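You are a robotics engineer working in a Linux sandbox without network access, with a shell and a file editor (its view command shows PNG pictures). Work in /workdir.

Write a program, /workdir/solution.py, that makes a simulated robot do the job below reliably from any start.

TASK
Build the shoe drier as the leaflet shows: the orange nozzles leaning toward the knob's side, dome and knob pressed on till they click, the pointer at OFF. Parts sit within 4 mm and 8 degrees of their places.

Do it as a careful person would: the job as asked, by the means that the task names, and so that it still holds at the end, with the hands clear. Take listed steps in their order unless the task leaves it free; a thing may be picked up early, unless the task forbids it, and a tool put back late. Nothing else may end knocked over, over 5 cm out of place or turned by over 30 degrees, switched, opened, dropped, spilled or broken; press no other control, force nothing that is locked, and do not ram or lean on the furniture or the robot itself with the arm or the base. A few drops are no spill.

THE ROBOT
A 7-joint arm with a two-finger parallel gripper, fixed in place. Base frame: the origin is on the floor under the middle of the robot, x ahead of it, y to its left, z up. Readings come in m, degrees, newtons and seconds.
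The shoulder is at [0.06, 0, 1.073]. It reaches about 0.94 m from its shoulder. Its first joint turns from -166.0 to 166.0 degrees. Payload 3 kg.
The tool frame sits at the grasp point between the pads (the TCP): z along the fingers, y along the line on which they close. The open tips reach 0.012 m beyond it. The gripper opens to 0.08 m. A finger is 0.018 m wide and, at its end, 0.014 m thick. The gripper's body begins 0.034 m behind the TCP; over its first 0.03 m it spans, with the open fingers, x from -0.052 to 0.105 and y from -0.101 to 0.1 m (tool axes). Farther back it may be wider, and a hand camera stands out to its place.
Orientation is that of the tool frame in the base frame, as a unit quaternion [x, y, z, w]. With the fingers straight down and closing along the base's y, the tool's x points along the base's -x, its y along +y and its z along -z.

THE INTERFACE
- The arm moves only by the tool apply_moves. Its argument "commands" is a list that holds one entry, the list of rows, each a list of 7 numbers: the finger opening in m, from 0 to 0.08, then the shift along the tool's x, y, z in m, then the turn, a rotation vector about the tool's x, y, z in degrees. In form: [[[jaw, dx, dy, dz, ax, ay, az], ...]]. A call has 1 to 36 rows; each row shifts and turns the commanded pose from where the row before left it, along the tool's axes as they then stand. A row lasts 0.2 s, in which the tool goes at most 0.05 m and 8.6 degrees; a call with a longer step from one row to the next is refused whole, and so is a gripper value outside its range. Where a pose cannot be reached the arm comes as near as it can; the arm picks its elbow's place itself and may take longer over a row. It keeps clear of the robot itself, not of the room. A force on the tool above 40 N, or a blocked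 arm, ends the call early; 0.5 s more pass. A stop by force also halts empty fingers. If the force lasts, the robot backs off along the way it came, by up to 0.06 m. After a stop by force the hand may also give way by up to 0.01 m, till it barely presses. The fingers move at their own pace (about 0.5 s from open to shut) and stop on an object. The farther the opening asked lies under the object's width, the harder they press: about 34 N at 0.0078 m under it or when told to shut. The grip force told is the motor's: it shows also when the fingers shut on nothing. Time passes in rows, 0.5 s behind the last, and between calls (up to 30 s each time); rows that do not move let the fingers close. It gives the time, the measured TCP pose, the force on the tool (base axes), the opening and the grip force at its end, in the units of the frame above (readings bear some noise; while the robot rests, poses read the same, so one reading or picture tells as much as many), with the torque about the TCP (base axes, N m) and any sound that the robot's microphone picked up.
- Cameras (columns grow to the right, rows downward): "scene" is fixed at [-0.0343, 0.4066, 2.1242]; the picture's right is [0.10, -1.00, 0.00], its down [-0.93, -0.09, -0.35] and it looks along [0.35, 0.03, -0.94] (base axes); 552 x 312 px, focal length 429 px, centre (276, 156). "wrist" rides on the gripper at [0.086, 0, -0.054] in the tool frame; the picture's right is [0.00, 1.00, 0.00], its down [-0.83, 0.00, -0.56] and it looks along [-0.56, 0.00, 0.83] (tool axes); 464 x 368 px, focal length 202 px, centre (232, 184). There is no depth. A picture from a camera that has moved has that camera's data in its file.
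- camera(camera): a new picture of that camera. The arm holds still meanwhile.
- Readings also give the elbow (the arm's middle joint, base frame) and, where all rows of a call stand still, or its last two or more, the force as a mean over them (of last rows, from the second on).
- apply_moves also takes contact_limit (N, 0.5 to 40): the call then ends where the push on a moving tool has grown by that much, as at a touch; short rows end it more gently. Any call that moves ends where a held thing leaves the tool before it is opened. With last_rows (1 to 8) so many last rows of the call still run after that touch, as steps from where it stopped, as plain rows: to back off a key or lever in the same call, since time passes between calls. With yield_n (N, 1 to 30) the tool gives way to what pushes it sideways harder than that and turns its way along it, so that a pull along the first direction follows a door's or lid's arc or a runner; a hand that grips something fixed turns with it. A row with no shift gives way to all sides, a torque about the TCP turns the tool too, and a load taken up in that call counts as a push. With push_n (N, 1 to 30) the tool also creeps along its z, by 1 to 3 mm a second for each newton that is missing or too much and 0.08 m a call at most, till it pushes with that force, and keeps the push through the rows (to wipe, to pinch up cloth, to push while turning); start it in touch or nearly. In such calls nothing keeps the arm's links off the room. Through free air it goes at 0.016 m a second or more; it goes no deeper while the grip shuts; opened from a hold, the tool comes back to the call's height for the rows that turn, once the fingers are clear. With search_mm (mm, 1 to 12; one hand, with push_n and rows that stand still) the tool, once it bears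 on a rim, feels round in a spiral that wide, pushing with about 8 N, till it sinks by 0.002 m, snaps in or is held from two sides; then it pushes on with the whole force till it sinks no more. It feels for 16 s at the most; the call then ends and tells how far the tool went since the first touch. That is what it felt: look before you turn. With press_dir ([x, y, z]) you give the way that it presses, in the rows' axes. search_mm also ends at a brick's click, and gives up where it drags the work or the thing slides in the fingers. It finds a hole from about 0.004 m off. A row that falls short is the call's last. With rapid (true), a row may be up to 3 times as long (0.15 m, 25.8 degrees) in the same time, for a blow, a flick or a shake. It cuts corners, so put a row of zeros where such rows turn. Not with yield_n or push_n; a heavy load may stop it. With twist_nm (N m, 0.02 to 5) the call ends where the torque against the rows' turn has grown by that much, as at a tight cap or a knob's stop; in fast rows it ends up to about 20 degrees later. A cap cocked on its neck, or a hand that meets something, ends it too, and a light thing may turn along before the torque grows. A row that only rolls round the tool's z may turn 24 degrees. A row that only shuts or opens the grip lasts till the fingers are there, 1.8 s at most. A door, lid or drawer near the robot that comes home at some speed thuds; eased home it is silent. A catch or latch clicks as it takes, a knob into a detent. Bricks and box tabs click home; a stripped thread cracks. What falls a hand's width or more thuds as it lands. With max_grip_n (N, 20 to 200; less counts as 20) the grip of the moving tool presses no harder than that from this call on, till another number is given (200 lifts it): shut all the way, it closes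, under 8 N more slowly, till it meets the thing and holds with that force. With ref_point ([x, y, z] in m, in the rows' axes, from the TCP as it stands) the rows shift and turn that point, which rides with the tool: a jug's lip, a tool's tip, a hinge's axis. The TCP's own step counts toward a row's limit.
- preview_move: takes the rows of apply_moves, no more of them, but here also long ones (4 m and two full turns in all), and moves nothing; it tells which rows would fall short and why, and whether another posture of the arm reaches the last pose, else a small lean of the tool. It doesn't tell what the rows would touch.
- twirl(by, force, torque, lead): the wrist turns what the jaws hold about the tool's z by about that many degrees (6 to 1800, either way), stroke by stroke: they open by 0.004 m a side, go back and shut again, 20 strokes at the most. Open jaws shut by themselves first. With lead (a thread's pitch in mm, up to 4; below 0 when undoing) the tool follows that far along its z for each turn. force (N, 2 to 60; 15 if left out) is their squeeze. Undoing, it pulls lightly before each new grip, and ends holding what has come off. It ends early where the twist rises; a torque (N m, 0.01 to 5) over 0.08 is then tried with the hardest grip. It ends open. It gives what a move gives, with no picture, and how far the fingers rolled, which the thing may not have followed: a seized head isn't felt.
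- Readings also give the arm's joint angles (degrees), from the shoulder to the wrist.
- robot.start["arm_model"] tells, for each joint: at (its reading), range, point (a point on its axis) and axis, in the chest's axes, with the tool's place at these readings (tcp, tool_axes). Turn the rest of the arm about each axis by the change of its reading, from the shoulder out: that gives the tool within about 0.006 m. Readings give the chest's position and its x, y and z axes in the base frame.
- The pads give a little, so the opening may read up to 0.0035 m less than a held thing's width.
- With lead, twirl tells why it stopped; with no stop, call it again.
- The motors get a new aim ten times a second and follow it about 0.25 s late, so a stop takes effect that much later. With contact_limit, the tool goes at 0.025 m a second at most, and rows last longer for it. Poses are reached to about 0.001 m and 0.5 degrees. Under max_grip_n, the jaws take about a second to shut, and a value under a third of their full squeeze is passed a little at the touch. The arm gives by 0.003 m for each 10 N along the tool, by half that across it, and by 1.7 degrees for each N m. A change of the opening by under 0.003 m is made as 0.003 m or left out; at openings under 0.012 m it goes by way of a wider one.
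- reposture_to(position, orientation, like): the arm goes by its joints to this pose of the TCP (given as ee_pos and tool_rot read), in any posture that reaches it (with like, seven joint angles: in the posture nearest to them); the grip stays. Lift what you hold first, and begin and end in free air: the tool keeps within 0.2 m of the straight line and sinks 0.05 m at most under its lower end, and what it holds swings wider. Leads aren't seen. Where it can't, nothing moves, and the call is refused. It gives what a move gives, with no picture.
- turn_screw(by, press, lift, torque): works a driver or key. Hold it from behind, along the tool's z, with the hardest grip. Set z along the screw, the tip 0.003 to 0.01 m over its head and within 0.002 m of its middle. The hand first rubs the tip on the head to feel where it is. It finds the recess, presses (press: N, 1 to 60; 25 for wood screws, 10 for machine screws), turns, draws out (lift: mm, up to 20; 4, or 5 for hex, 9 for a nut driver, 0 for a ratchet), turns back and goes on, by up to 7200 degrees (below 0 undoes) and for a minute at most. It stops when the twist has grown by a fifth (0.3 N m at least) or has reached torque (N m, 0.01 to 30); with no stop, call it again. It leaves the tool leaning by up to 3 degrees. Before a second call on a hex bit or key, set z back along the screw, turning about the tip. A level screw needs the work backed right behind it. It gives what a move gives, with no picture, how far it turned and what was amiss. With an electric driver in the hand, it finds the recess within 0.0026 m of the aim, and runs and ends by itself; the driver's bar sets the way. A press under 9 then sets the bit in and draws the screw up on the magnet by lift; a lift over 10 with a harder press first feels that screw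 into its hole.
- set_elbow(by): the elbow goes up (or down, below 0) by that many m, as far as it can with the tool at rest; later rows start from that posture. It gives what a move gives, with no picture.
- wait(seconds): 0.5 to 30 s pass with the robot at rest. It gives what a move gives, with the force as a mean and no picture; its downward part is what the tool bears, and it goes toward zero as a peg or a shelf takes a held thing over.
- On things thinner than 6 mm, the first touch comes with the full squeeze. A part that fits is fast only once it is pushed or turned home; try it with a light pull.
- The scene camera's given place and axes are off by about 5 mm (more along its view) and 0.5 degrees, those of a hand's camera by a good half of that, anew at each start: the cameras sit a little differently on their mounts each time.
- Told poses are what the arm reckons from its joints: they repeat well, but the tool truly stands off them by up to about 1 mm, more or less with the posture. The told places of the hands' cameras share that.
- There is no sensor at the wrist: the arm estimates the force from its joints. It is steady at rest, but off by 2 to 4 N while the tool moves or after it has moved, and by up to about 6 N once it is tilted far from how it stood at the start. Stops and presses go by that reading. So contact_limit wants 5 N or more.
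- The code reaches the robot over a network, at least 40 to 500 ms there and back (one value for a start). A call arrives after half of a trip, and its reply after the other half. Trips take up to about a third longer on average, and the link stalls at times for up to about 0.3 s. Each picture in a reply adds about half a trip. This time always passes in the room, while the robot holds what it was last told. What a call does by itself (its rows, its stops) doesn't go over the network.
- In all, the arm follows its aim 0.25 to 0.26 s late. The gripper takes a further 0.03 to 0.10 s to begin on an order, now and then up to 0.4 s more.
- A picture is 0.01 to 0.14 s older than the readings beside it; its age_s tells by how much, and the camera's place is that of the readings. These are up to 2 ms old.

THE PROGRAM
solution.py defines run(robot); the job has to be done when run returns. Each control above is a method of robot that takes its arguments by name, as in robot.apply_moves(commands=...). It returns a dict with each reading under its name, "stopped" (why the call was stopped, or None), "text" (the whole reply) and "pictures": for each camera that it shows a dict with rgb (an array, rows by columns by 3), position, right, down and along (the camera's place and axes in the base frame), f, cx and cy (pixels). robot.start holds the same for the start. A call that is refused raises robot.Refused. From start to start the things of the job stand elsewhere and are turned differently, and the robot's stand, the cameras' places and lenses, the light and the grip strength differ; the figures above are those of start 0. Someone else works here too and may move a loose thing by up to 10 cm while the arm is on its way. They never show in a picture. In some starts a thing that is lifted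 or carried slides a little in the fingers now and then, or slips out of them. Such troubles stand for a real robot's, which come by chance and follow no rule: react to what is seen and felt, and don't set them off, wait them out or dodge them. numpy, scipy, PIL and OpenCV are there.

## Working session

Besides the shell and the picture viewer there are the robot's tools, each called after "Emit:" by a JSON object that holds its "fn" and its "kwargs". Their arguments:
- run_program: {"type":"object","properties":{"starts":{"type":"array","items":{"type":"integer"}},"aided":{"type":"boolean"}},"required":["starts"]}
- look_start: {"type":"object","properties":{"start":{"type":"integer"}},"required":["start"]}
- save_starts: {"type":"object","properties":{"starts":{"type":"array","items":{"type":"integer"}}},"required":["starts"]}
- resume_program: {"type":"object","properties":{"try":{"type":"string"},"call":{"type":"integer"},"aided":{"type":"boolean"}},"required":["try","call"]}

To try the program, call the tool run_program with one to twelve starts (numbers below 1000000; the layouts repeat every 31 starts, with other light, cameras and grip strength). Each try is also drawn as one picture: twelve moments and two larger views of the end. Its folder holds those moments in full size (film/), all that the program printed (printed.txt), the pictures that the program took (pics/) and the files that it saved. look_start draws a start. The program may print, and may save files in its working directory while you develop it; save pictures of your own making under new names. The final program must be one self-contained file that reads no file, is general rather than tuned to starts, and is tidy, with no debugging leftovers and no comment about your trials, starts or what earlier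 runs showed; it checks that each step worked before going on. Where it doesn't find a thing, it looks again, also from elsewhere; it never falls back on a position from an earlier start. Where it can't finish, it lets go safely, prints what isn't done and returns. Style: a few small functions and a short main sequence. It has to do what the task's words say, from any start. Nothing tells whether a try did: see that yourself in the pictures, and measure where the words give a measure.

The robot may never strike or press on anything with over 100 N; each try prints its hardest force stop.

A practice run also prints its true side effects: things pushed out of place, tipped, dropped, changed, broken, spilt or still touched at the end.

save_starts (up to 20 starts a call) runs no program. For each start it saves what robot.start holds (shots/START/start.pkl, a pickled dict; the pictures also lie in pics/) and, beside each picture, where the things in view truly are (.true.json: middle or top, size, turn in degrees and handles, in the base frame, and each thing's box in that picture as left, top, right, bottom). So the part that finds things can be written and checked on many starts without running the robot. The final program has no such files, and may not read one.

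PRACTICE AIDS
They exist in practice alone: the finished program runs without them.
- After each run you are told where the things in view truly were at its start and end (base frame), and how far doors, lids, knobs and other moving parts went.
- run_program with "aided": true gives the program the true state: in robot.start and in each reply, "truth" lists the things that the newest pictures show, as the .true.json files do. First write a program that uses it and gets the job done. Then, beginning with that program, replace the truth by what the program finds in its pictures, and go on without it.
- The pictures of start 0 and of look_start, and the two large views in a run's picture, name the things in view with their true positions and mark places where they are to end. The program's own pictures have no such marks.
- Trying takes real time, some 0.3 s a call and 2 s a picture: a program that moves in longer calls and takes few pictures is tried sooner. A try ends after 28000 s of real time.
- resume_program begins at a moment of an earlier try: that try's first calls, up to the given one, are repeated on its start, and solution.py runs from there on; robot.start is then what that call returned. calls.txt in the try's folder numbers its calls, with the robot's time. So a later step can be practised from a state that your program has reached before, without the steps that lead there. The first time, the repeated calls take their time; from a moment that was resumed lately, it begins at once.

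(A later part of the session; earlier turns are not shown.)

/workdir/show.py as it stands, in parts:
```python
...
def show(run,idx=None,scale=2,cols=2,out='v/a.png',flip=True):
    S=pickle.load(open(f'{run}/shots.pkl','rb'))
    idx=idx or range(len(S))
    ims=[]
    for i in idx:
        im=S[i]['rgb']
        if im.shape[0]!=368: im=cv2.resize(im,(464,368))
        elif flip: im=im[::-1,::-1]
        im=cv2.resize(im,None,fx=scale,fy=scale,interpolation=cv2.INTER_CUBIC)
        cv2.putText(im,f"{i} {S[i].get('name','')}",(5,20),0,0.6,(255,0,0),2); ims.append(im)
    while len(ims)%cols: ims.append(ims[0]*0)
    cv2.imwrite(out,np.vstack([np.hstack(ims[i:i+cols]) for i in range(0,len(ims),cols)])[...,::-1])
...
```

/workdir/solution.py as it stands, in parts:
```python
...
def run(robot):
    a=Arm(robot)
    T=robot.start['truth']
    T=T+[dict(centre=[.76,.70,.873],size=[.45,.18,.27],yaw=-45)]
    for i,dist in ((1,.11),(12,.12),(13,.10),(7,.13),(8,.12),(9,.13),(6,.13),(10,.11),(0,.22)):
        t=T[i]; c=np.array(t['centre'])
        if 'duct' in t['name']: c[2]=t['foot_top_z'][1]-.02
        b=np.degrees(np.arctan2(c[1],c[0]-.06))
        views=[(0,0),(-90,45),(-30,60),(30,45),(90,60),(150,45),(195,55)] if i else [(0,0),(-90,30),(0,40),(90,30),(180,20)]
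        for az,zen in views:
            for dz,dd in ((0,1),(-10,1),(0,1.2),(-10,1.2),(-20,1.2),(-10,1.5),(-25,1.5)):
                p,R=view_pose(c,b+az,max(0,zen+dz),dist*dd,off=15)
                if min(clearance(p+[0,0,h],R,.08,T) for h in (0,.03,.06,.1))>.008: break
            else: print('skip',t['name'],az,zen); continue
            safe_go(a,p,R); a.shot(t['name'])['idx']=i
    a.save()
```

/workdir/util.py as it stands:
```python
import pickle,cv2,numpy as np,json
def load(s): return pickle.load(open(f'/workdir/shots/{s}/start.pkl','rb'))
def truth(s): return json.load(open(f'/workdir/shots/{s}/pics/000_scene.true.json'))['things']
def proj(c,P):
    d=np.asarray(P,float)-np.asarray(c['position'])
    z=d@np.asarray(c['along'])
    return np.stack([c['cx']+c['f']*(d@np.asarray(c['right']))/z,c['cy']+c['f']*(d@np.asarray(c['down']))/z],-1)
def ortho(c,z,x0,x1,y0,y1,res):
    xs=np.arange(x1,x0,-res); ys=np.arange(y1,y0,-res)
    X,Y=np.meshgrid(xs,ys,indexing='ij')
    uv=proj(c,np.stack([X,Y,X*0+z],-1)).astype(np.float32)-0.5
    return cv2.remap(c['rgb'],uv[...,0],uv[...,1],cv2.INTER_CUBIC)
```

```bash
cd /workdir; grep -n "skip\|stopped" runs/007_start26/printed.txt; awk 'NR%5==0' runs/007_start26/printed.txt | cut -c1-170 | sed 's/F \[.*w 0.0[0-9]*//' | head -50; cat > crops.py <<'E'
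from util import *
import sys
def crops(run,names,half=60,sc=3,cols=7,out='v/a.png'):
    S=pickle.load(open(f'{run}/shots.pkl','rb')); ims=[]
    T=truth(int(run.split('start')[1]))
    for k,c in enumerate(S):
        if c['name'] not in names: continue
        t=T[c['idx']]; P=np.array(t['centre'])
        if 'duct' in t['name']: P[2]=t['foot_top_z'][1]-.02
        u,v=proj(c,P)
        im=cv2.getRectSubPix(c['rgb'],(2*half,2*half),(float(round(u))+.5,float(round(v))+.5))[::-1,::-1]
        im=cv2.resize(im,None,fx=sc,fy=sc,interpolation=cv2.INTER_CUBIC); cv2.putText(im,str(k),(3,15),0,.5,(255,0,0),2); ims.append(im)
    while len(ims)%cols: ims.append(ims[0]*0)
    cv2.imwrite(out,np.vstack([np.hstack(ims[i:i+cols]) for i in range(0,len(ims),cols)])[...,::-1])
E
python3 -c "
from crops import *
crops('runs/007_start26',['cedar plug','vent dome','timer knob','long air duct','short air duct'],60,2)
crops('runs/007_start26',['drip collar','shoe nozzle','glove nozzle'],85,2,5,out='v/b.png')"
```

```text
58:skip timer knob 0 0
113:skip long air duct 0 0
go [0.3098 0.449  1.02  ] err [-0.4 -0.7  0.3] 0.18  q [60.2, 7.9, 0.7, 113.5, -0.2, 77.3, 0.5]
go [0.2784 0.3932 1.02  ] err [-0.1  0.5  0.2] 0.1  q [54.4, -21.1, 6.6, 157.1, -38.0, 20.7, 63.1]
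go [0.278  0.3959 0.862 ] err [ 1.8 -0.6  0.4] 0.42  q [69.2, 6.3, -3.7, 152.0, 43.6, 9.9, -67.6]
go [0.2997 0.3809 0.8591] err [-0.9  0.2  0. ] 0.48  q [80.9, 13.0, -30.7, 139.5, 52.1, 49.7, -141.9]
go [0.2585 0.3818 1.02  ] err [ 0.3 -0.7  0.2] 0.18  q [87.6, -9.7, -27.3, 134.3, 3.6, 68.4, -151.4]
go [0.1989 0.468  1.0198] err [-0.1  0.2  0.1] 0.32  q [92.6, -6.9, -18.9, 134.2, -2.6, 52.4, -93.3]
go [0.1441 0.4827 1.02  ] err [0.1 0.2 0.6] 0.32  q [96.2, -6.4, -14.2, 133.7, -9.5, 53.0, 94.3]
go [0.1197 0.4937 0.8331] err [-1.1 -0.7 -0.1] 0.43  q [27.4, 26.6, 51.9, 139.8, -106.9, 30.4, 118.0]
go [0.1075 0.5008 0.832 ] err [ 0.5 -0.2 -0.7] 0.32  q [97.2, 18.4, -7.0, 137.6, 90.0, 11.9, -110.4]
go [0.1164 0.4852 1.02  ] err [ 0.2 -1.4  1. ] 0.0  q [97.3, -0.8, -27.0, 130.0, 42.8, 68.8, -125.7]
go [0.1145 0.483  1.02  ] err [-0.4  0.5  0. ] 0.57  q [99.2, 14.9, -13.5, 105.4, -4.8, 95.3, -193.1]
go [0.2463 0.3648 1.0202] err [-0.6  0.5  0.3] 0.14  q [79.9, -21.2, -16.6, 148.1, -7.6, 52.4, -38.2]
go [0.3719 0.2823 1.02  ] err [-0.8 -0.2 -0.4] 0.29  q [49.9, -25.5, -6.7, 158.2, -26.0, 31.5, 49.9]
go [0.3585 0.306  0.8099] err [ 0.3  0.3 -0.1] 0.43  q [163.2, -34.3, -117.6, 157.6, 38.8, -22.4, -78.2]
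go [0.3405 0.2869 0.8157] err [ 0.6 -0.2  0.2] 0.24  q [143.5, -34.9, -116.5, 150.2, 17.0, 27.4, -123.5]
go [0.3098 0.2678 1.02  ] err [ 0.5 -1.7  0.2] 0.26  q [90.6, -35.4, -43.8, 151.0, -22.4, 62.9, -128.5]
go [0.3106 0.4329 1.0198] err [ 0.4  0.4 -0.2] 0.35  q [100.3, -5.7, -39.9, 131.7, -4.3, 52.9, -88.3]
go [0.2687 0.5163 1.02  ] err [-0.1 -0.8 -0.1] 0.35  q [145.1, 18.8, -76.7, 121.1, 3.2, 54.2, 87.1]
go [0.2485 0.5253 0.8326] err [ 1.3 -0.2 -0.7] 0.36  q [114.7, 33.1, -47.1, 136.8, -38.8, -8.6, 77.7]
go [0.2454 0.5329 0.8321] err [-0.1  0.1  0.2] 0.36  q [113.1, 30.9, -39.8, 127.8, 88.4, 27.4, -100.4]
go [0.2476 0.5241 1.02  ] err [-0.9 -0.5  1.2] 0.11  q [124.2, 12.4, -62.4, 118.4, 35.7, 64.3, -116.7]
go [0.2474 0.5292 1.02  ] err [0.4 0.7 0.4] 0.29  q [104.2, 34.6, -40.6, 84.4, 8.6, 102.7, -204.1]
go [0.317  0.5788 1.0204] err [ 0.6  0.2 -0.5] 0.41  q [123.0, 38.2, -69.8, 100.7, 38.7, 69.5, -71.0]
go [0.369 0.633 1.02 ] err [-0.  -0.4 -0.4] 0.79  q [127.0, 43.0, -65.5, 112.4, 37.3, 16.9, 12.5]
go [0.3709 0.6511 0.954 ] err [ 1.  -0.1  0.3] 0.12  q [86.7, 32.0, -26.4, 100.8, 47.9, 34.9, -63.8]
go [0.3752 0.6334 0.9557] err [-0.3  0.3 -0.6] 0.26  q [64.9, 41.1, -15.2, 79.8, 51.5, 77.8, -120.9]
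go [0.3479 0.6193 1.02  ] err [0.  0.2 0.8] 0.11  q [72.8, 37.8, -14.7, 70.0, 16.0, 88.0, -156.4]
go [0.5317 0.3676 1.02  ] err [ 1.6  0.2 -1. ] 0.4  q [74.5, 14.7, -39.2, 111.3, 11.3, 57.7, -106.3]
go [0.6351 0.0804 1.02  ] err [ 0.3 -0.7  0.3] 0.17  q [85.5, 52.0, -88.2, 113.5, 40.4, 66.3, 62.3]
go [0.6328 0.1023 0.8526] err [ 1.5 -0.8 -0.3] 0.2  q [64.5, 37.9, -42.9, 129.8, 58.8, 0.6, -6.0]
go [0.6379 0.1088 0.8521] err [ 0.5 -0.7 -0.2] 0.42  q [53.5, 31.2, -41.7, 124.8, 83.5, 28.8, -94.8]
go [0.6326 0.0908 1.02  ] err [0.3 2.6 0.5] 0.51  q [45.6, 22.0, -53.6, 109.5, 56.3, 82.0, -129.5]
go [0.6357 0.1052 1.02  ] err [0.9 0.1 0.5] 0.44  q [40.8, 39.7, -39.4, 75.9, 9.9, 106.2, -204.7]
go [0.5383 0.1884 1.02  ] err [-0.  -0.7 -0.9] 0.35  q [82.4, 18.7, -66.0, 112.7, 15.1, 79.5, -11.9]
go [0.4882 0.1415 0.8717] err [ 0.2 -0.8  0.7] 0.13  q [102.6, 31.9, -77.0, 144.2, 44.5, 37.3, 58.2]
go [0.4809 0.1647 0.8566] err [ 0.5 -0.6  0.7] 0.35  q [87.4, 21.7, -52.9, 159.0, 21.4, -14.6, 26.3]
go [0.4848 0.1721 1.02  ] err [-1.3  0.3  0.2] 0.22  q [144.3, 32.4, -124.5, 150.0, 63.8, 44.3, -77.1]
go [0.4701 0.1663 1.02  ] err [ 0.4  0.9 -0.2] 0.23  q [132.4, 1.1, -115.2, 124.7, 11.9, 80.0, -159.1]
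go [0.4832 0.1681 0.8564] err [0.1 0.2 0.2] 0.22  q [150.3, -42.4, -121.4, 116.1, -36.6, 84.8, -164.6]
go [0.6926 0.2057 0.8509] err [ 0.9 -0.  -0.1] 0.16  q [161.7, -64.6, -123.1, 74.9, -46.7, 86.2, 22.4]
go [0.6427 0.1532 0.8819] err [ 0.7 -1.9  1.6] 0.78  q [163.6, -29.8, -143.6, 113.2, -44.1, 51.0, 118.8]
go [0.6489 0.1824 0.8887] err [ 0.2 -0.5  0.2] 0.18  q [145.9, -34.5, -126.7, 121.8, -88.7, 36.2, 95.6]
go [0.6475 0.2027 1.02  ] err [0.3 0.6 0.4] 0.0  q [119.4, -48.2, -95.4, 120.8, -55.9, 40.4, 3.9]
go [0.6093 0.1908 1.02  ] err [ 0.2 -0.8  0.2] 0.3  q [138.6, -70.9, -87.6, 89.3, -47.7, 104.9, -115.9]
go [0.6226 0.1799 0.89  ] err [0.4 0.6 0.8] 0.26  q [155.1, -77.5, -99.6, 76.7, -64.1, 118.1, -160.6]
go [0.494  0.4541 0.9199] err [ 24.  -52.8  99.4] 26.69  q [163.7, -63.7, -90.3, 92.7, -60.0, 100.1, 3.8]
go [0.439  0.4186 0.9329] err [-0.8 -2.2 60. ] 0.24  q [163.8, -23.3, -108.3, 118.6, -38.5, 61.6, 119.2]
go [0.4218 0.3777 1.02  ] err [-0.4  0.5  0.9] 0.38  q [126.8, -40.0, -78.3, 137.9, -61.4, 44.8, 42.0]
go [0.4419 0.3996 1.02  ] err [ 0.3  0.1 -1.1] 0.43  q [151.5, -68.8, -80.5, 115.1, -66.3, 90.1, -138.5]
```

View /workdir/v/a.png

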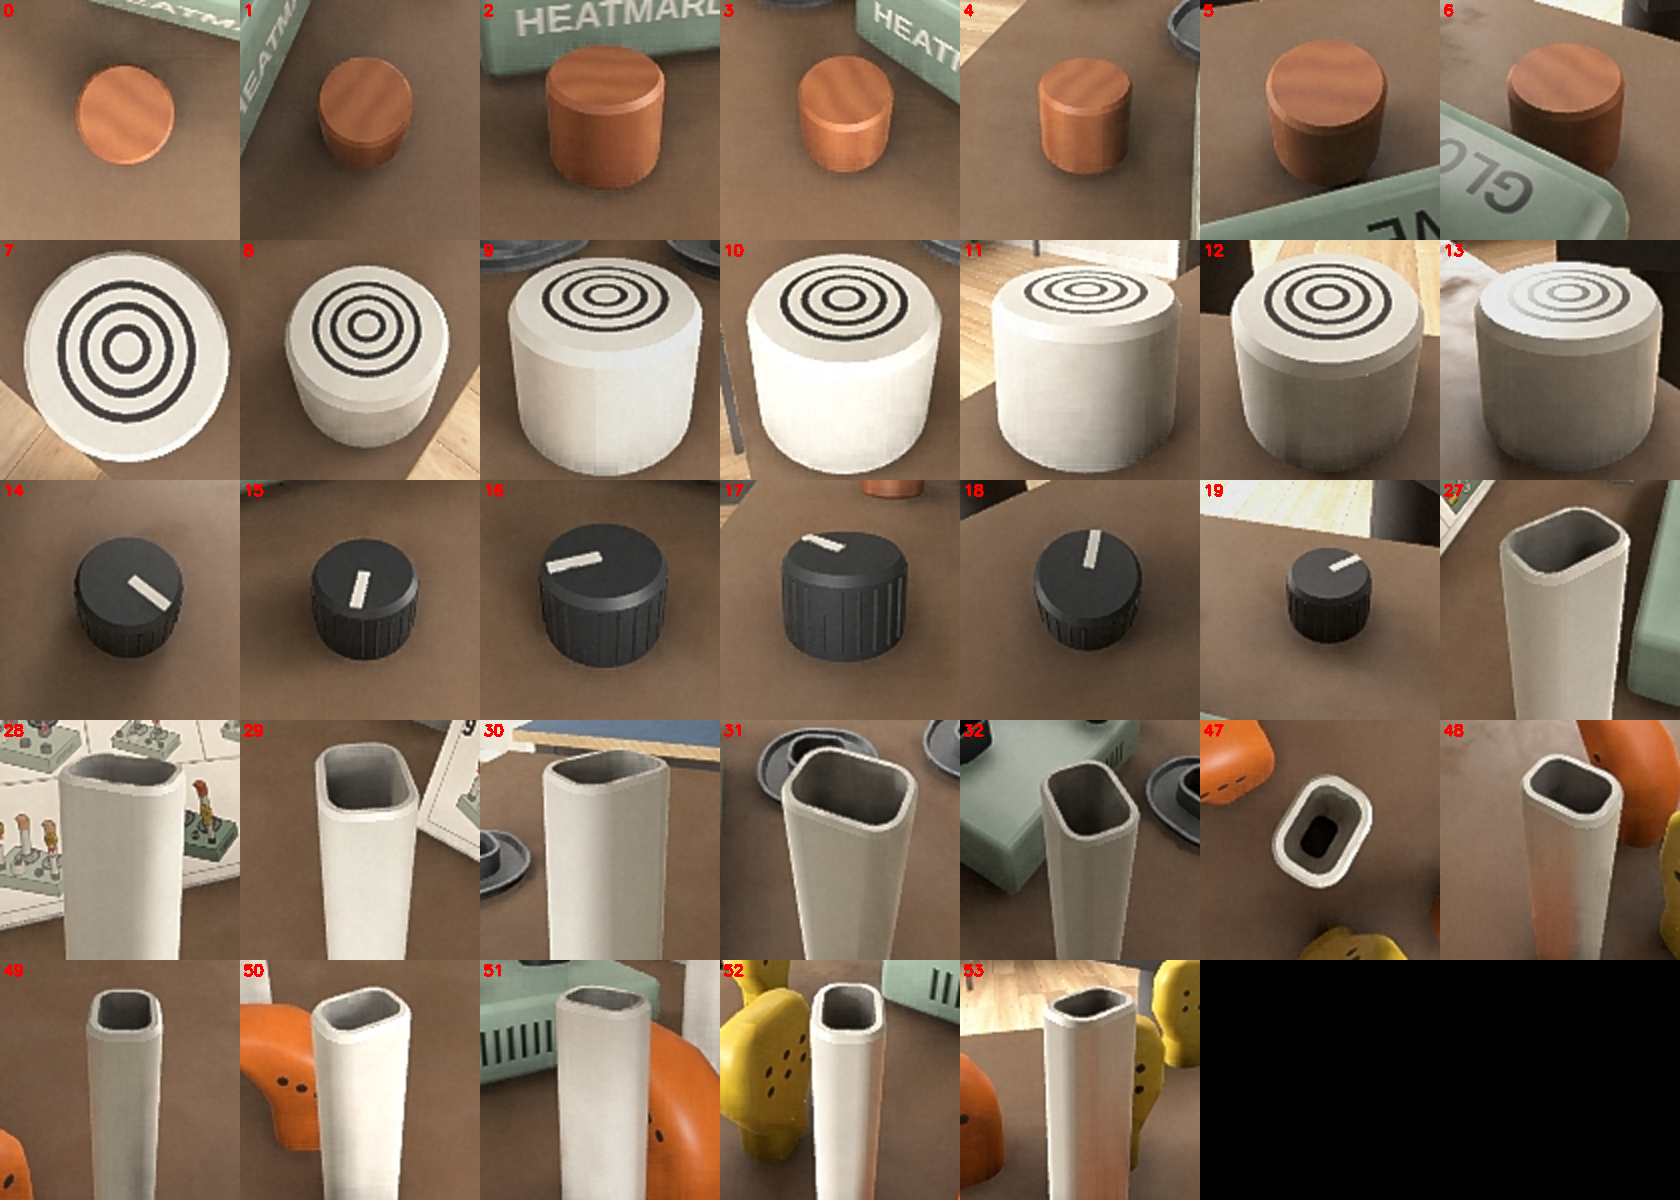

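View /workdir/v/b.png

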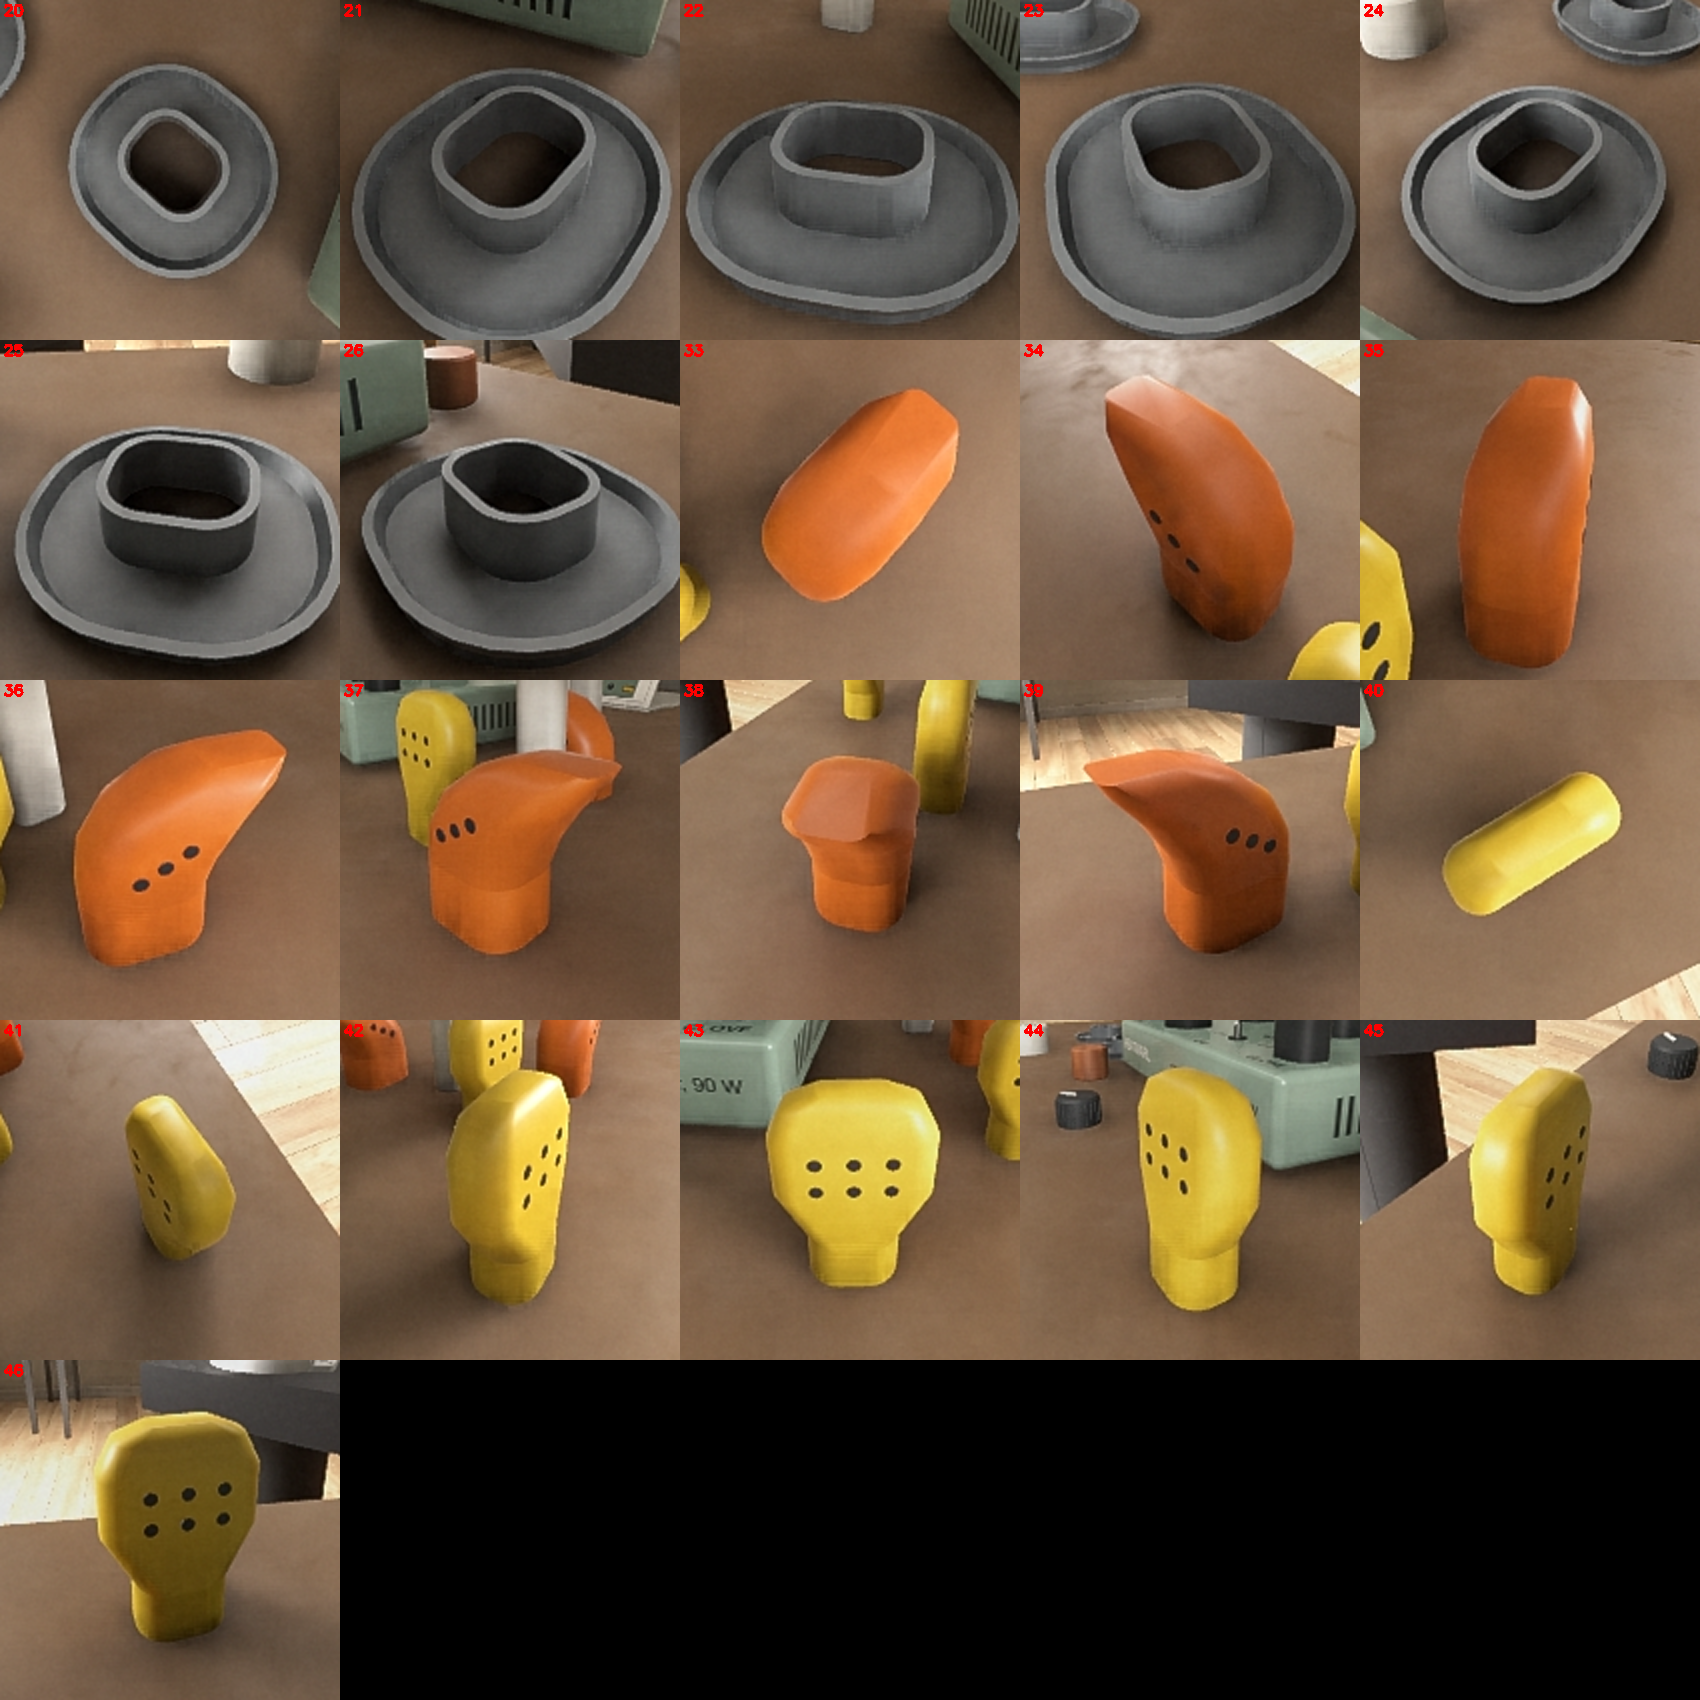

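```bash
cd /workdir; cat > fit0.py <<'E'
import numpy as np, cv2, pickle
from scipy.spatial.transform import Rotation as Rot
from util import truth
def unit(v): return v/(np.linalg.norm(v,axis=-1,keepdims=True)+1e-12)
def verts(rings,n,at=(0,0)):
    rings=np.array([list(r)+[0]*(5-len(r)) for r in rings],float)
    z,a,b,r,dy=rings.T[:,:,None]
    r=np.minimum(r,np.minimum(a,b)-.01)
    ang=np.concatenate([np.linspace(k,k+1,n+1)*np.pi/2 for k in range(4)])
    sx,sy=np.repeat([1,-1,-1,1],n+1),np.repeat([1,1,-1,-1],n+1)
    x=sx*(a-r)+r*np.cos(ang)+at[0]; y=sy*(b-r)+r*np.sin(ang)+dy+at[1]
    return np.stack([x,y,z+0*x],-1).reshape(-1,3)/1000
def topo(K,n,off=0):
    M=4*n+4; k,m=np.divmod(np.arange((K-1)*M),M); a=k*M+m; b=k*M+(m+1)%M
    return np.vstack([np.c_[a,b,b+M],np.c_[a,b+M,a+M]])+off
def edges(T):
    H={(t[i],t[(i+1)%3]):(j,t[(i+2)%3]) for j,t in enumerate(T.tolist()) for i in range(3)}
    return np.array([(a,b,j,H[b,a][0],c) for (a,b),(j,c) in H.items() if (b,a) in H])
class Model:
    def __init__(s,fn,params,n):
        s.fn,s.p,s.n=fn,dict(params),n; T=[];off=0;s.ring=[]
        for rings,at in fn(s.p): T.append(topo(len(rings),n,off)); off+=len(rings)*(4*n+4)
        s.T=np.vstack(T); s.E=edges(s.T)
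    def V(s,p=None): return np.vstack([verts(r,s.n,at) for r,at in s.fn(p or s.p)])
def campose(c,h):
    R=np.array([c['right'],c['down'],c['along']]).T
    return np.array(c['position'])+R@h[:3],R@Rot.from_rotvec(h[3:6]).as_matrix()
def project(c,h,X):
    o,R=campose(c,h); L=(X-o)@R
    xy=L[:,:2]/L[:,2:]
    if len(h)>6: xy=xy*(1+h[6]+h[7]*np.sum(xy**2,1,keepdims=True))
    return xy*c['f']+[c['cx']-.5,c['cy']-.5],L[:,2]
def cross2(a,b): return a[...,0]*b[...,1]-a[...,1]*b[...,0]
def contour(m,c,h,X,crease=50,gap=2.5):
    uv,z=project(c,h,X); T=m.T
    area=-cross2(uv[T[:,1]]-uv[T[:,0]],uv[T[:,2]]-uv[T[:,0]]); front=area>0
    N=unit(np.cross(X[T[:,1]]-X[T[:,0]],X[T[:,2]]-X[T[:,0]]))
    E=m.E; sharp=(np.sum(N[E[:,2]]*N[E[:,3]],1)<np.cos(np.radians(crease)))&(E[:,0]<E[:,1])
    E=E[front[E[:,2]]&(~front[E[:,3]]|sharp)&(z[E[:,0]]>.02)&(z[E[:,1]]>.02)]
    L=np.linalg.norm(uv[E[:,1]]-uv[E[:,0]],axis=1); cum=np.cumsum(L); s=np.arange(gap/2,cum[-1],gap)
    i=np.searchsorted(cum,s); t=1-(cum[i]-s)/L[i]; a,b=E[i,0],E[i,1]
    P=X[a]+t[:,None]*(X[b]-X[a]); p,d=project(c,h,P)
    e=unit(uv[b]-uv[a]); n=np.c_[-e[:,1],e[:,0]]
    F=T[front&(z[T].min(1)>.02)]; A=area[front&(z[T].min(1)>.02)]; q=(p+.4*n)[:,None]
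    w=np.stack([-cross2(uv[F[:,(k+2)%3]]-uv[F[:,(k+1)%3]],q-uv[F[:,(k+1)%3]])/A for k in range(3)],-1)
    inside=(w>=0).all(-1); depth=1/np.sum(w/z[F],-1)
    hid=(inside&(depth<d[:,None]-.0015)).any(1)
    ok=~hid&(p>4).all(1)&(p[:,0]<459)&(p[:,1]<330)&~((p[:,1]>228)&(abs(p[:,0]-232)>70))
    return a[ok],b[ok],t[ok],n[ok]
def measure(img,p,n,sig,feat=None):
    d=np.arange(-3*sig-1,3*sig+1.01,.25); e=np.c_[n[:,1],-n[:,0]]
    prof=0
    for k in (-1,0,1):
        q=(p[:,None]+d[:,None]*n[:,None]+k*e[:,None]).astype(np.float32)
        prof=prof+cv2.remap(img,q[...,0],q[...,1],cv2.INTER_CUBIC,borderMode=cv2.BORDER_REPLICATE)/3
    g=np.linalg.norm(prof[:,4:]-prof[:,:-4],axis=-1); d=d[2:-2]
    pk=(g[:,1:-1]>=g[:,2:])&(g[:,1:-1]>g[:,:-2])
    sc=pk*np.sqrt(g[:,1:-1])*np.exp(-.5*(d[1:-1]/sig)**2); j=sc.argmax(1)+1; r=np.arange(len(p))
    a,b,c=g[r,j-1],g[r,j],g[r,j+1]
    off=d[j]+.125*(a-c)/np.minimum(a-2*b+c,-1e-6)
    return off,b**2/(b**2+15**2)*(sc.max(1)>0)
def place(V,pose): return V@Rot.from_euler('z',pose[2]).as_matrix().T+[pose[0],pose[1],.74]
def fit(items,h,sigs,free_h=True,free_shape=True,nh=6,crease=50):
    """items: list of dict(model,pose,views)"""
    for sig in sigs:
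        blocks=[]; nv=len(h); 
        for it in items:
            m=it['model']; keys=[k for k in m.p if free_shape and not k.startswith('_')]
            it['i0']=nv; it['keys']=keys; nv+=3+len(keys)
        A=np.zeros((nv,nv)); B=np.zeros(nv); stats=[]
        for it in items:
            m=it['model']; X=place(m.V(),it['pose']); dX=[]
            for k in range(3): dX.append((place(m.V(),it['pose']+1e-5*np.eye(3)[k])-X)/1e-5)
            for k in it['keys']: dX.append((place(m.V({**m.p,k:m.p[k]+.01}),it['pose'])-X)/.01)
            rs=[]
            for c in it['views']:
                a,b,t,n=contour(m,c,h,X,it.get('crease',crease))
                if len(a)<5: continue
                S=lambda Y:Y[a]+t[:,None]*(Y[b]-Y[a])
                P=S(X); p,_=project(c,h,P)
                off,w=measure(c['rgb'].astype(np.float32),p,n,sig)
                w=w/(1+(off/(.6*sig))**2)**2
                J=np.zeros((len(a),nv))
                if free_h:
                    for k in range(nh): J[:,k]=np.sum((project(c,h+1e-6*np.eye(len(h))[k],P)[0]-p)*n,1)/1e-6
                for k,D in enumerate(dX):
                    e=1e-6 if k<3 else 1e-3
                    J[:,it['i0']+k]=np.sum((project(c,h,P+e*S(D))[0]-p)*n,1)/e
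                A+=J.T@(J*w[:,None]); B+=J.T@(w*off); rs.append(np.median(abs(off)))
                c['dbg']=(p,n,off,w)
            stats.append(round(float(np.mean(rs)),2))
        lam=np.r_[[1e4]*3,[1e3]*(len(h)-3)]
        for it in items: lam=np.r_[lam,1e4,1e4,10,[6.]*len(it['keys'])]
        d=np.linalg.solve(A+np.diag(lam),B); h=h+d[:len(h)]
        for it in items:
            i=it['i0']; it['pose']=it['pose']+d[i:i+3]
            for k,key in enumerate(it['keys']): it['model'].p[key]+=float(d[i+3+k])
    print('res',stats,'h',np.round(h[:3]*1000,2),np.round(np.degrees(h[3:6]),2),h[6:].round(4))
    return h
def draw(views,out,half=70,sc=3,cols=4):
    ims=[]
    for c in views:
        p,n,off,w=c['dbg']; u,v=np.round((p.min(0)+p.max(0))/2)
        im=cv2.getRectSubPix(c['rgb'],(2*half,2*half),(u-.5,v-.5)); im=cv2.resize(im,None,fx=sc,fy=sc,interpolation=cv2.INTER_CUBIC)
        for q,ww in zip(p,w):
            x,y=(q-[u,v]+half+.5)*sc-.5; cv2.circle(im,(int(round(x)),int(round(y))),1,(0,255,255) if ww>.3 else (255,0,255),-1)
        ims.append(im[::-1,::-1])
    while len(ims)%cols: ims.append(ims[0]*0)
    cv2.imwrite(out,np.vstack([np.hstack(ims[i:i+cols]) for i in range(0,len(ims),cols)])[...,::-1])
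E
cat > shapes0.py <<'E'
from fit0 import *
C=lambda z,r:(z,r,r,r)
def cyl(p): return [([C(0,.05),C(0,p['r']-p['c0']),C(p['c0'],p['r']),C(p['h']-p['c'],p['r']),C(p['h'],p['r']-p['c']),C(p['h'],.05)],(0,0))]
def O(z,a,b,r,d): return (z,a+d,b+d,r+d)
def duct(p):
    a,b,r=p['a'],p['b'],p['r']
    return [([O(0,a,b,r,-p['w']),O(0,a,b,r,-p['c0']),O(p['c0'],a,b,r,0),O(p['h']-p['c'],a,b,r,0),O(p['h'],a,b,r,-p['c']),O(p['h'],a,b,r,-p['w']),O(0,a,b,r,-p['w'])],(0,0))]
def collar(p):
    a,b,r=p['a'],p['b'],p['r']; o=lambda z,d:O(z,a,b,r,d)
    return [([o(0,0),o(0,p['d0']),o(p['zr'],p['d1']),o(p['zr'],p['d2']),o(p['zf'],p['d3']),o(p['zf'],p['w']),o(p['h'],p['w']),o(p['h'],0),o(0,0)],(0,0))]
def lofted(K):
    def f(p):
        R=[(p.get('z%d'%k,0),p['a%d'%k],p['b%d'%k],p['r%d'%k],p.get('y%d'%k,0)) for k in range(K)]
        R=[(0,)+R[0][1:4]+(0,)]+R
        return [([(0,.05,.05,0)]+R+[(R[-1][0],.05,.05,0,R[-1][4])],(0,0))]
    return f
def LP(R):
    p={}
    for k,r in enumerate(R):
        for n,v in zip('zabry',r):
            if not(n=='y' and k==0): p[n+str(k)]=v
    return p
def base(p):
    H=p['H']; L=[([(0,148,88,p['R']),(H-p['c'],p['A'],p['B'],p['R']),(H,p['A']-p['c'],p['B']-p['c'],p['R']-p['c']),(H,.05,.05,0)],(0,0))]
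    def sock(a,b,r,h,w,c):
        return [O(H,a,b,r,0),O(H+h-c,a,b,r,0),O(H+h,a,b,r,-c),O(H+h,a,b,r,-w),O(H+.5,a,b,r,-w-.5),(H+.5,.05,.05,0)]
    for s in (-1,1):
        L.append((sock(p['a'],p['b'],p['r'],p['h'],p['w'],p['_c']),(s*p['x'],p['y'])))
        L.append((sock(p['ga'],p['gb'],p['gr'],p['gh'],p['w'],p['_c']),(s*p['gx'],p['gy'])))
    L.append((sock(p['rr'],p['rr'],p['rr'],p['rh'],p['rw'],p['_c']),(p['rx'],p['ry'])))
    L.append(([C(H,p['k0']),C(H+p['_kh0'],p['k0']),C(H+p['_kh0'],p['k1']),C(H+p['kh'],p['k1']),C(H+p['kh'],.05)],(p['kx'],p['ky'])))
    return L
M={'cedar plug':Model(cyl,dict(r=17.5,c0=1.5,c=1.5,h=31),10),
'vent dome':Model(cyl,dict(r=25.5,c0=.5,c=2.5,h=37),10),
'timer knob':Model(cyl,dict(r=14.3,c0=.3,c=1.5,h=20),10),
'long air duct':Model(duct,dict(a=13,b=17,r=8,w=2.5,c0=1,c=1.2,h=160),5),
'short air duct':Model(duct,dict(a=12,b=9,r=6,w=2.5,c0=1,c=1.2,h=100),5),
'drip collar':Model(collar,dict(a=17,b=21,r=12,w=2.7,d0=25,d1=28,d2=25.5,d3=22.5,zr=10,zf=3,h=22),5),
'glove nozzle':Model(lofted(6),LP([(17,14.7,11.7,8),(30,21.5,12.2,10),(38,24.5,12.3,10),(56,25,12.2,10),(66,20,9,8),(70,10,4,3.5)]),5),
'shoe nozzle':Model(lofted(6),LP([(20,16,20,11,0),(32,17,22,13,-1),(44,17,24,13,-6),(54,15.5,24,12,-14),(60,12,20,10,-24),(62,6,11,5,-30)]),5),
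'drier base':Model(base,dict(H=50,A=150,B=90,R=4,c=2,a=16.3,b=20.3,r=11,h=28,w=2.5,_c=.5,x=60,y=36,ga=15.3,gb=12.3,gr=9,gh=24,gx=125,gy=-55,rr=22,rh=10,rw=3,rx=-45,ry=-53,k0=6,_kh0=2,k1=3,kh=14,kx=45,ky=-53),5)}
E
cat > s1.py <<'E'
from shapes0 import *
S=pickle.load(open('runs/007_start26/shots.pkl','rb')); T=truth(26)
items={}
for name,m in M.items():
    V=[c for c in S if c['name']==name]; t=T[V[0]['idx']]
    pose=np.array([*t['centre'][:2],np.radians(t['yaw'])])
    if name=='shoe nozzle': pose[:2]+=.012*np.array([-np.sin(pose[2]),np.cos(pose[2])])
    items[name]=dict(model=m,pose=pose,views=V,true=pose.copy())
h=np.zeros(8)
simple=[items[k] for k in ('cedar plug','vent dome','timer knob','drip collar','long air duct')]
h=fit(simple,h,[5,5,4,3,3,2,2],free_shape=False)
h=fit(simple,h,[2,2,1.5,1.5,1,1,1])
fit(simple,h,[1,1,1,1],nh=8)
for k in ('short air duct','drier base','glove nozzle','shoe nozzle'):
    fit([items[k]],h,[4,4,3,3,3,2,2,2,2,1.5,1.5,1.5,1,1,1,1],free_h=False)
for k,it in items.items(): print(k,((it['pose']-it['true'])*[1000,1000,57.3]).round(1),{a:round(b,1) for a,b in it['model'].p.items()})
pickle.dump((h,{k:(it['pose'],it['model'].p) for k,it in items.items()}),open('fit1.pkl','wb'))
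draw(items['shoe nozzle']['views'][1:]+items['glove nozzle']['views'][2:6]+items['drip collar']['views'][:2],'v/a.png',half=80,sc=2)
draw(items['drier base']['views'][:4],'v/b.png',half=190,sc=2,cols=2)
E
time python3 s1.py
```

```text
res [0.75, 0.86, 1.08, 0.96, 0.57] h [ 1.02 -0.92 -1.91] [ 0.26 -0.07  0.23] [0. 0.]
res [0.23, 0.22, 0.25, 0.21, 0.17] h [ 0.94 -2.58 -2.21] [ 0.07  0.12 -0.01] [0. 0.]
res [0.22, 0.22, 0.27, 0.2, 0.16] h [ 0.94 -2.45 -2.49] [ 0.2   0.12 -0.02] [ 0.0094 -0.0043]
res [0.22] h [ 0.94 -2.58 -2.21] [ 0.07  0.12 -0.01] [0. 0.]
res [0.46] h [ 0.94 -2.58 -2.21] [ 0.07  0.12 -0.01] [0. 0.]
res [0.33] h [ 0.94 -2.58 -2.21] [ 0.07  0.12 -0.01] [0. 0.]
res [0.42] h [ 0.94 -2.58 -2.21] [ 0.07  0.12 -0.01] [0. 0.]
cedar plug [ -0.2   0.  -11.8] {'r': 17.8, 'c0': 1.3, 'c': 1.8, 'h': 30.7}
vent dome [-0.4 -0.   1.9] {'r': 25.8, 'c0': -0.1, 'c': 3.3, 'h': 37.4}
timer knob [ -1.1   0.2 -10.5] {'r': 14.8, 'c0': -0.0, 'c': 2.0, 'h': 19.9}
long air duct [-0.4  0.6 -0.2] {'a': 13.0, 'b': 17.0, 'r': 9.0, 'w': 2.8, 'c0': 1.5, 'c': 2.7, 'h': 159.5}
short air duct [-1.   0.8 -0.5] {'a': 12.2, 'b': 9.1, 'r': 7.4, 'w': 2.8, 'c0': 1.4, 'c': 1.2, 'h': 99.5}
drip collar [-1.1  0.3  0.3] {'a': 16.8, 'b': 20.8, 'r': 12.5, 'w': 3.2, 'd0': 25.3, 'd1': 28.0, 'd2': 24.9, 'd3': 21.9, 'zr': 8.3, 'zf': 2.5, 'h': 21.4}
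glove nozzle [-0.7  0.7 -0.1] {'z0': 18.1, 'a0': 15.7, 'b0': 12.6, 'r0': 10.8, 'z1': 29.8, 'a1': 22.2, 'b1': 10.8, 'r1': 9.2, 'z2': 35.3, 'a2': 25.0, 'b2': 10.0, 'r2': 8.0, 'z3': 55.7, 'a3': 25.0, 'b3': 10.1, 'r3': 8.2, 'z4': 65.6, 'a4': 19.9, 'b4': 8.2, 'r4': 6.7, 'z5': 71.4, 'a5': 7.6, 'b5': 0.7, 'r5': 2.5}
shoe nozzle [ 0.1  0.4 -0.9] {'z0': 20.8, 'a0': 16.5, 'b0': 20.7, 'r0': 12.9, 'z1': 32.1, 'a1': 17.0, 'b1': 21.2, 'r1': 12.6, 'y1': -2.3, 'z2': 44.0, 'a2': 17.9, 'b2': 21.6, 'r2': 14.8, 'y2': -9.0, 'z3': 55.1, 'a3': 15.4, 'b3': 20.7, 'r3': 11.8, 'y3': -19.1, 'z4': 61.3, 'a4': 10.0, 'b4': 17.2, 'r4': 7.0, 'y4': -26.7, 'z5': 64.5, 'a5': 1.2, 'b5': 9.5, 'r5': 3.7, 'y5': -31.0}
drier base [-0.1  0.9  0.2] {'H': 50.7, 'A': 149.7, 'B': 89.7, 'R': 1.1, 'c': -0.0, 'a': 15.5, 'b': 19.8, 'r': 10.3, 'h': 28.5, 'w': 0.6, '_c': 0.5, 'x': 59.7, 'y': 33.9, 'ga': 13.7, 'gb': 11.7, 'gr': 8.9, 'gh': 25.4, 'gx': 121.3, 'gy': -55.9, 'rr': 22.0, 'rh': 15.7, 'rw': 0.5, 'rx': -44.7, 'ry': -52.8, 'k0': 6.6, '_kh0': 2, 'k1': 2.7, 'kh': 14.3, 'kx': 44.7, 'ky': -52.2}
real	0m45.715s
user	0m51.365s
sys	0m5.480s
```

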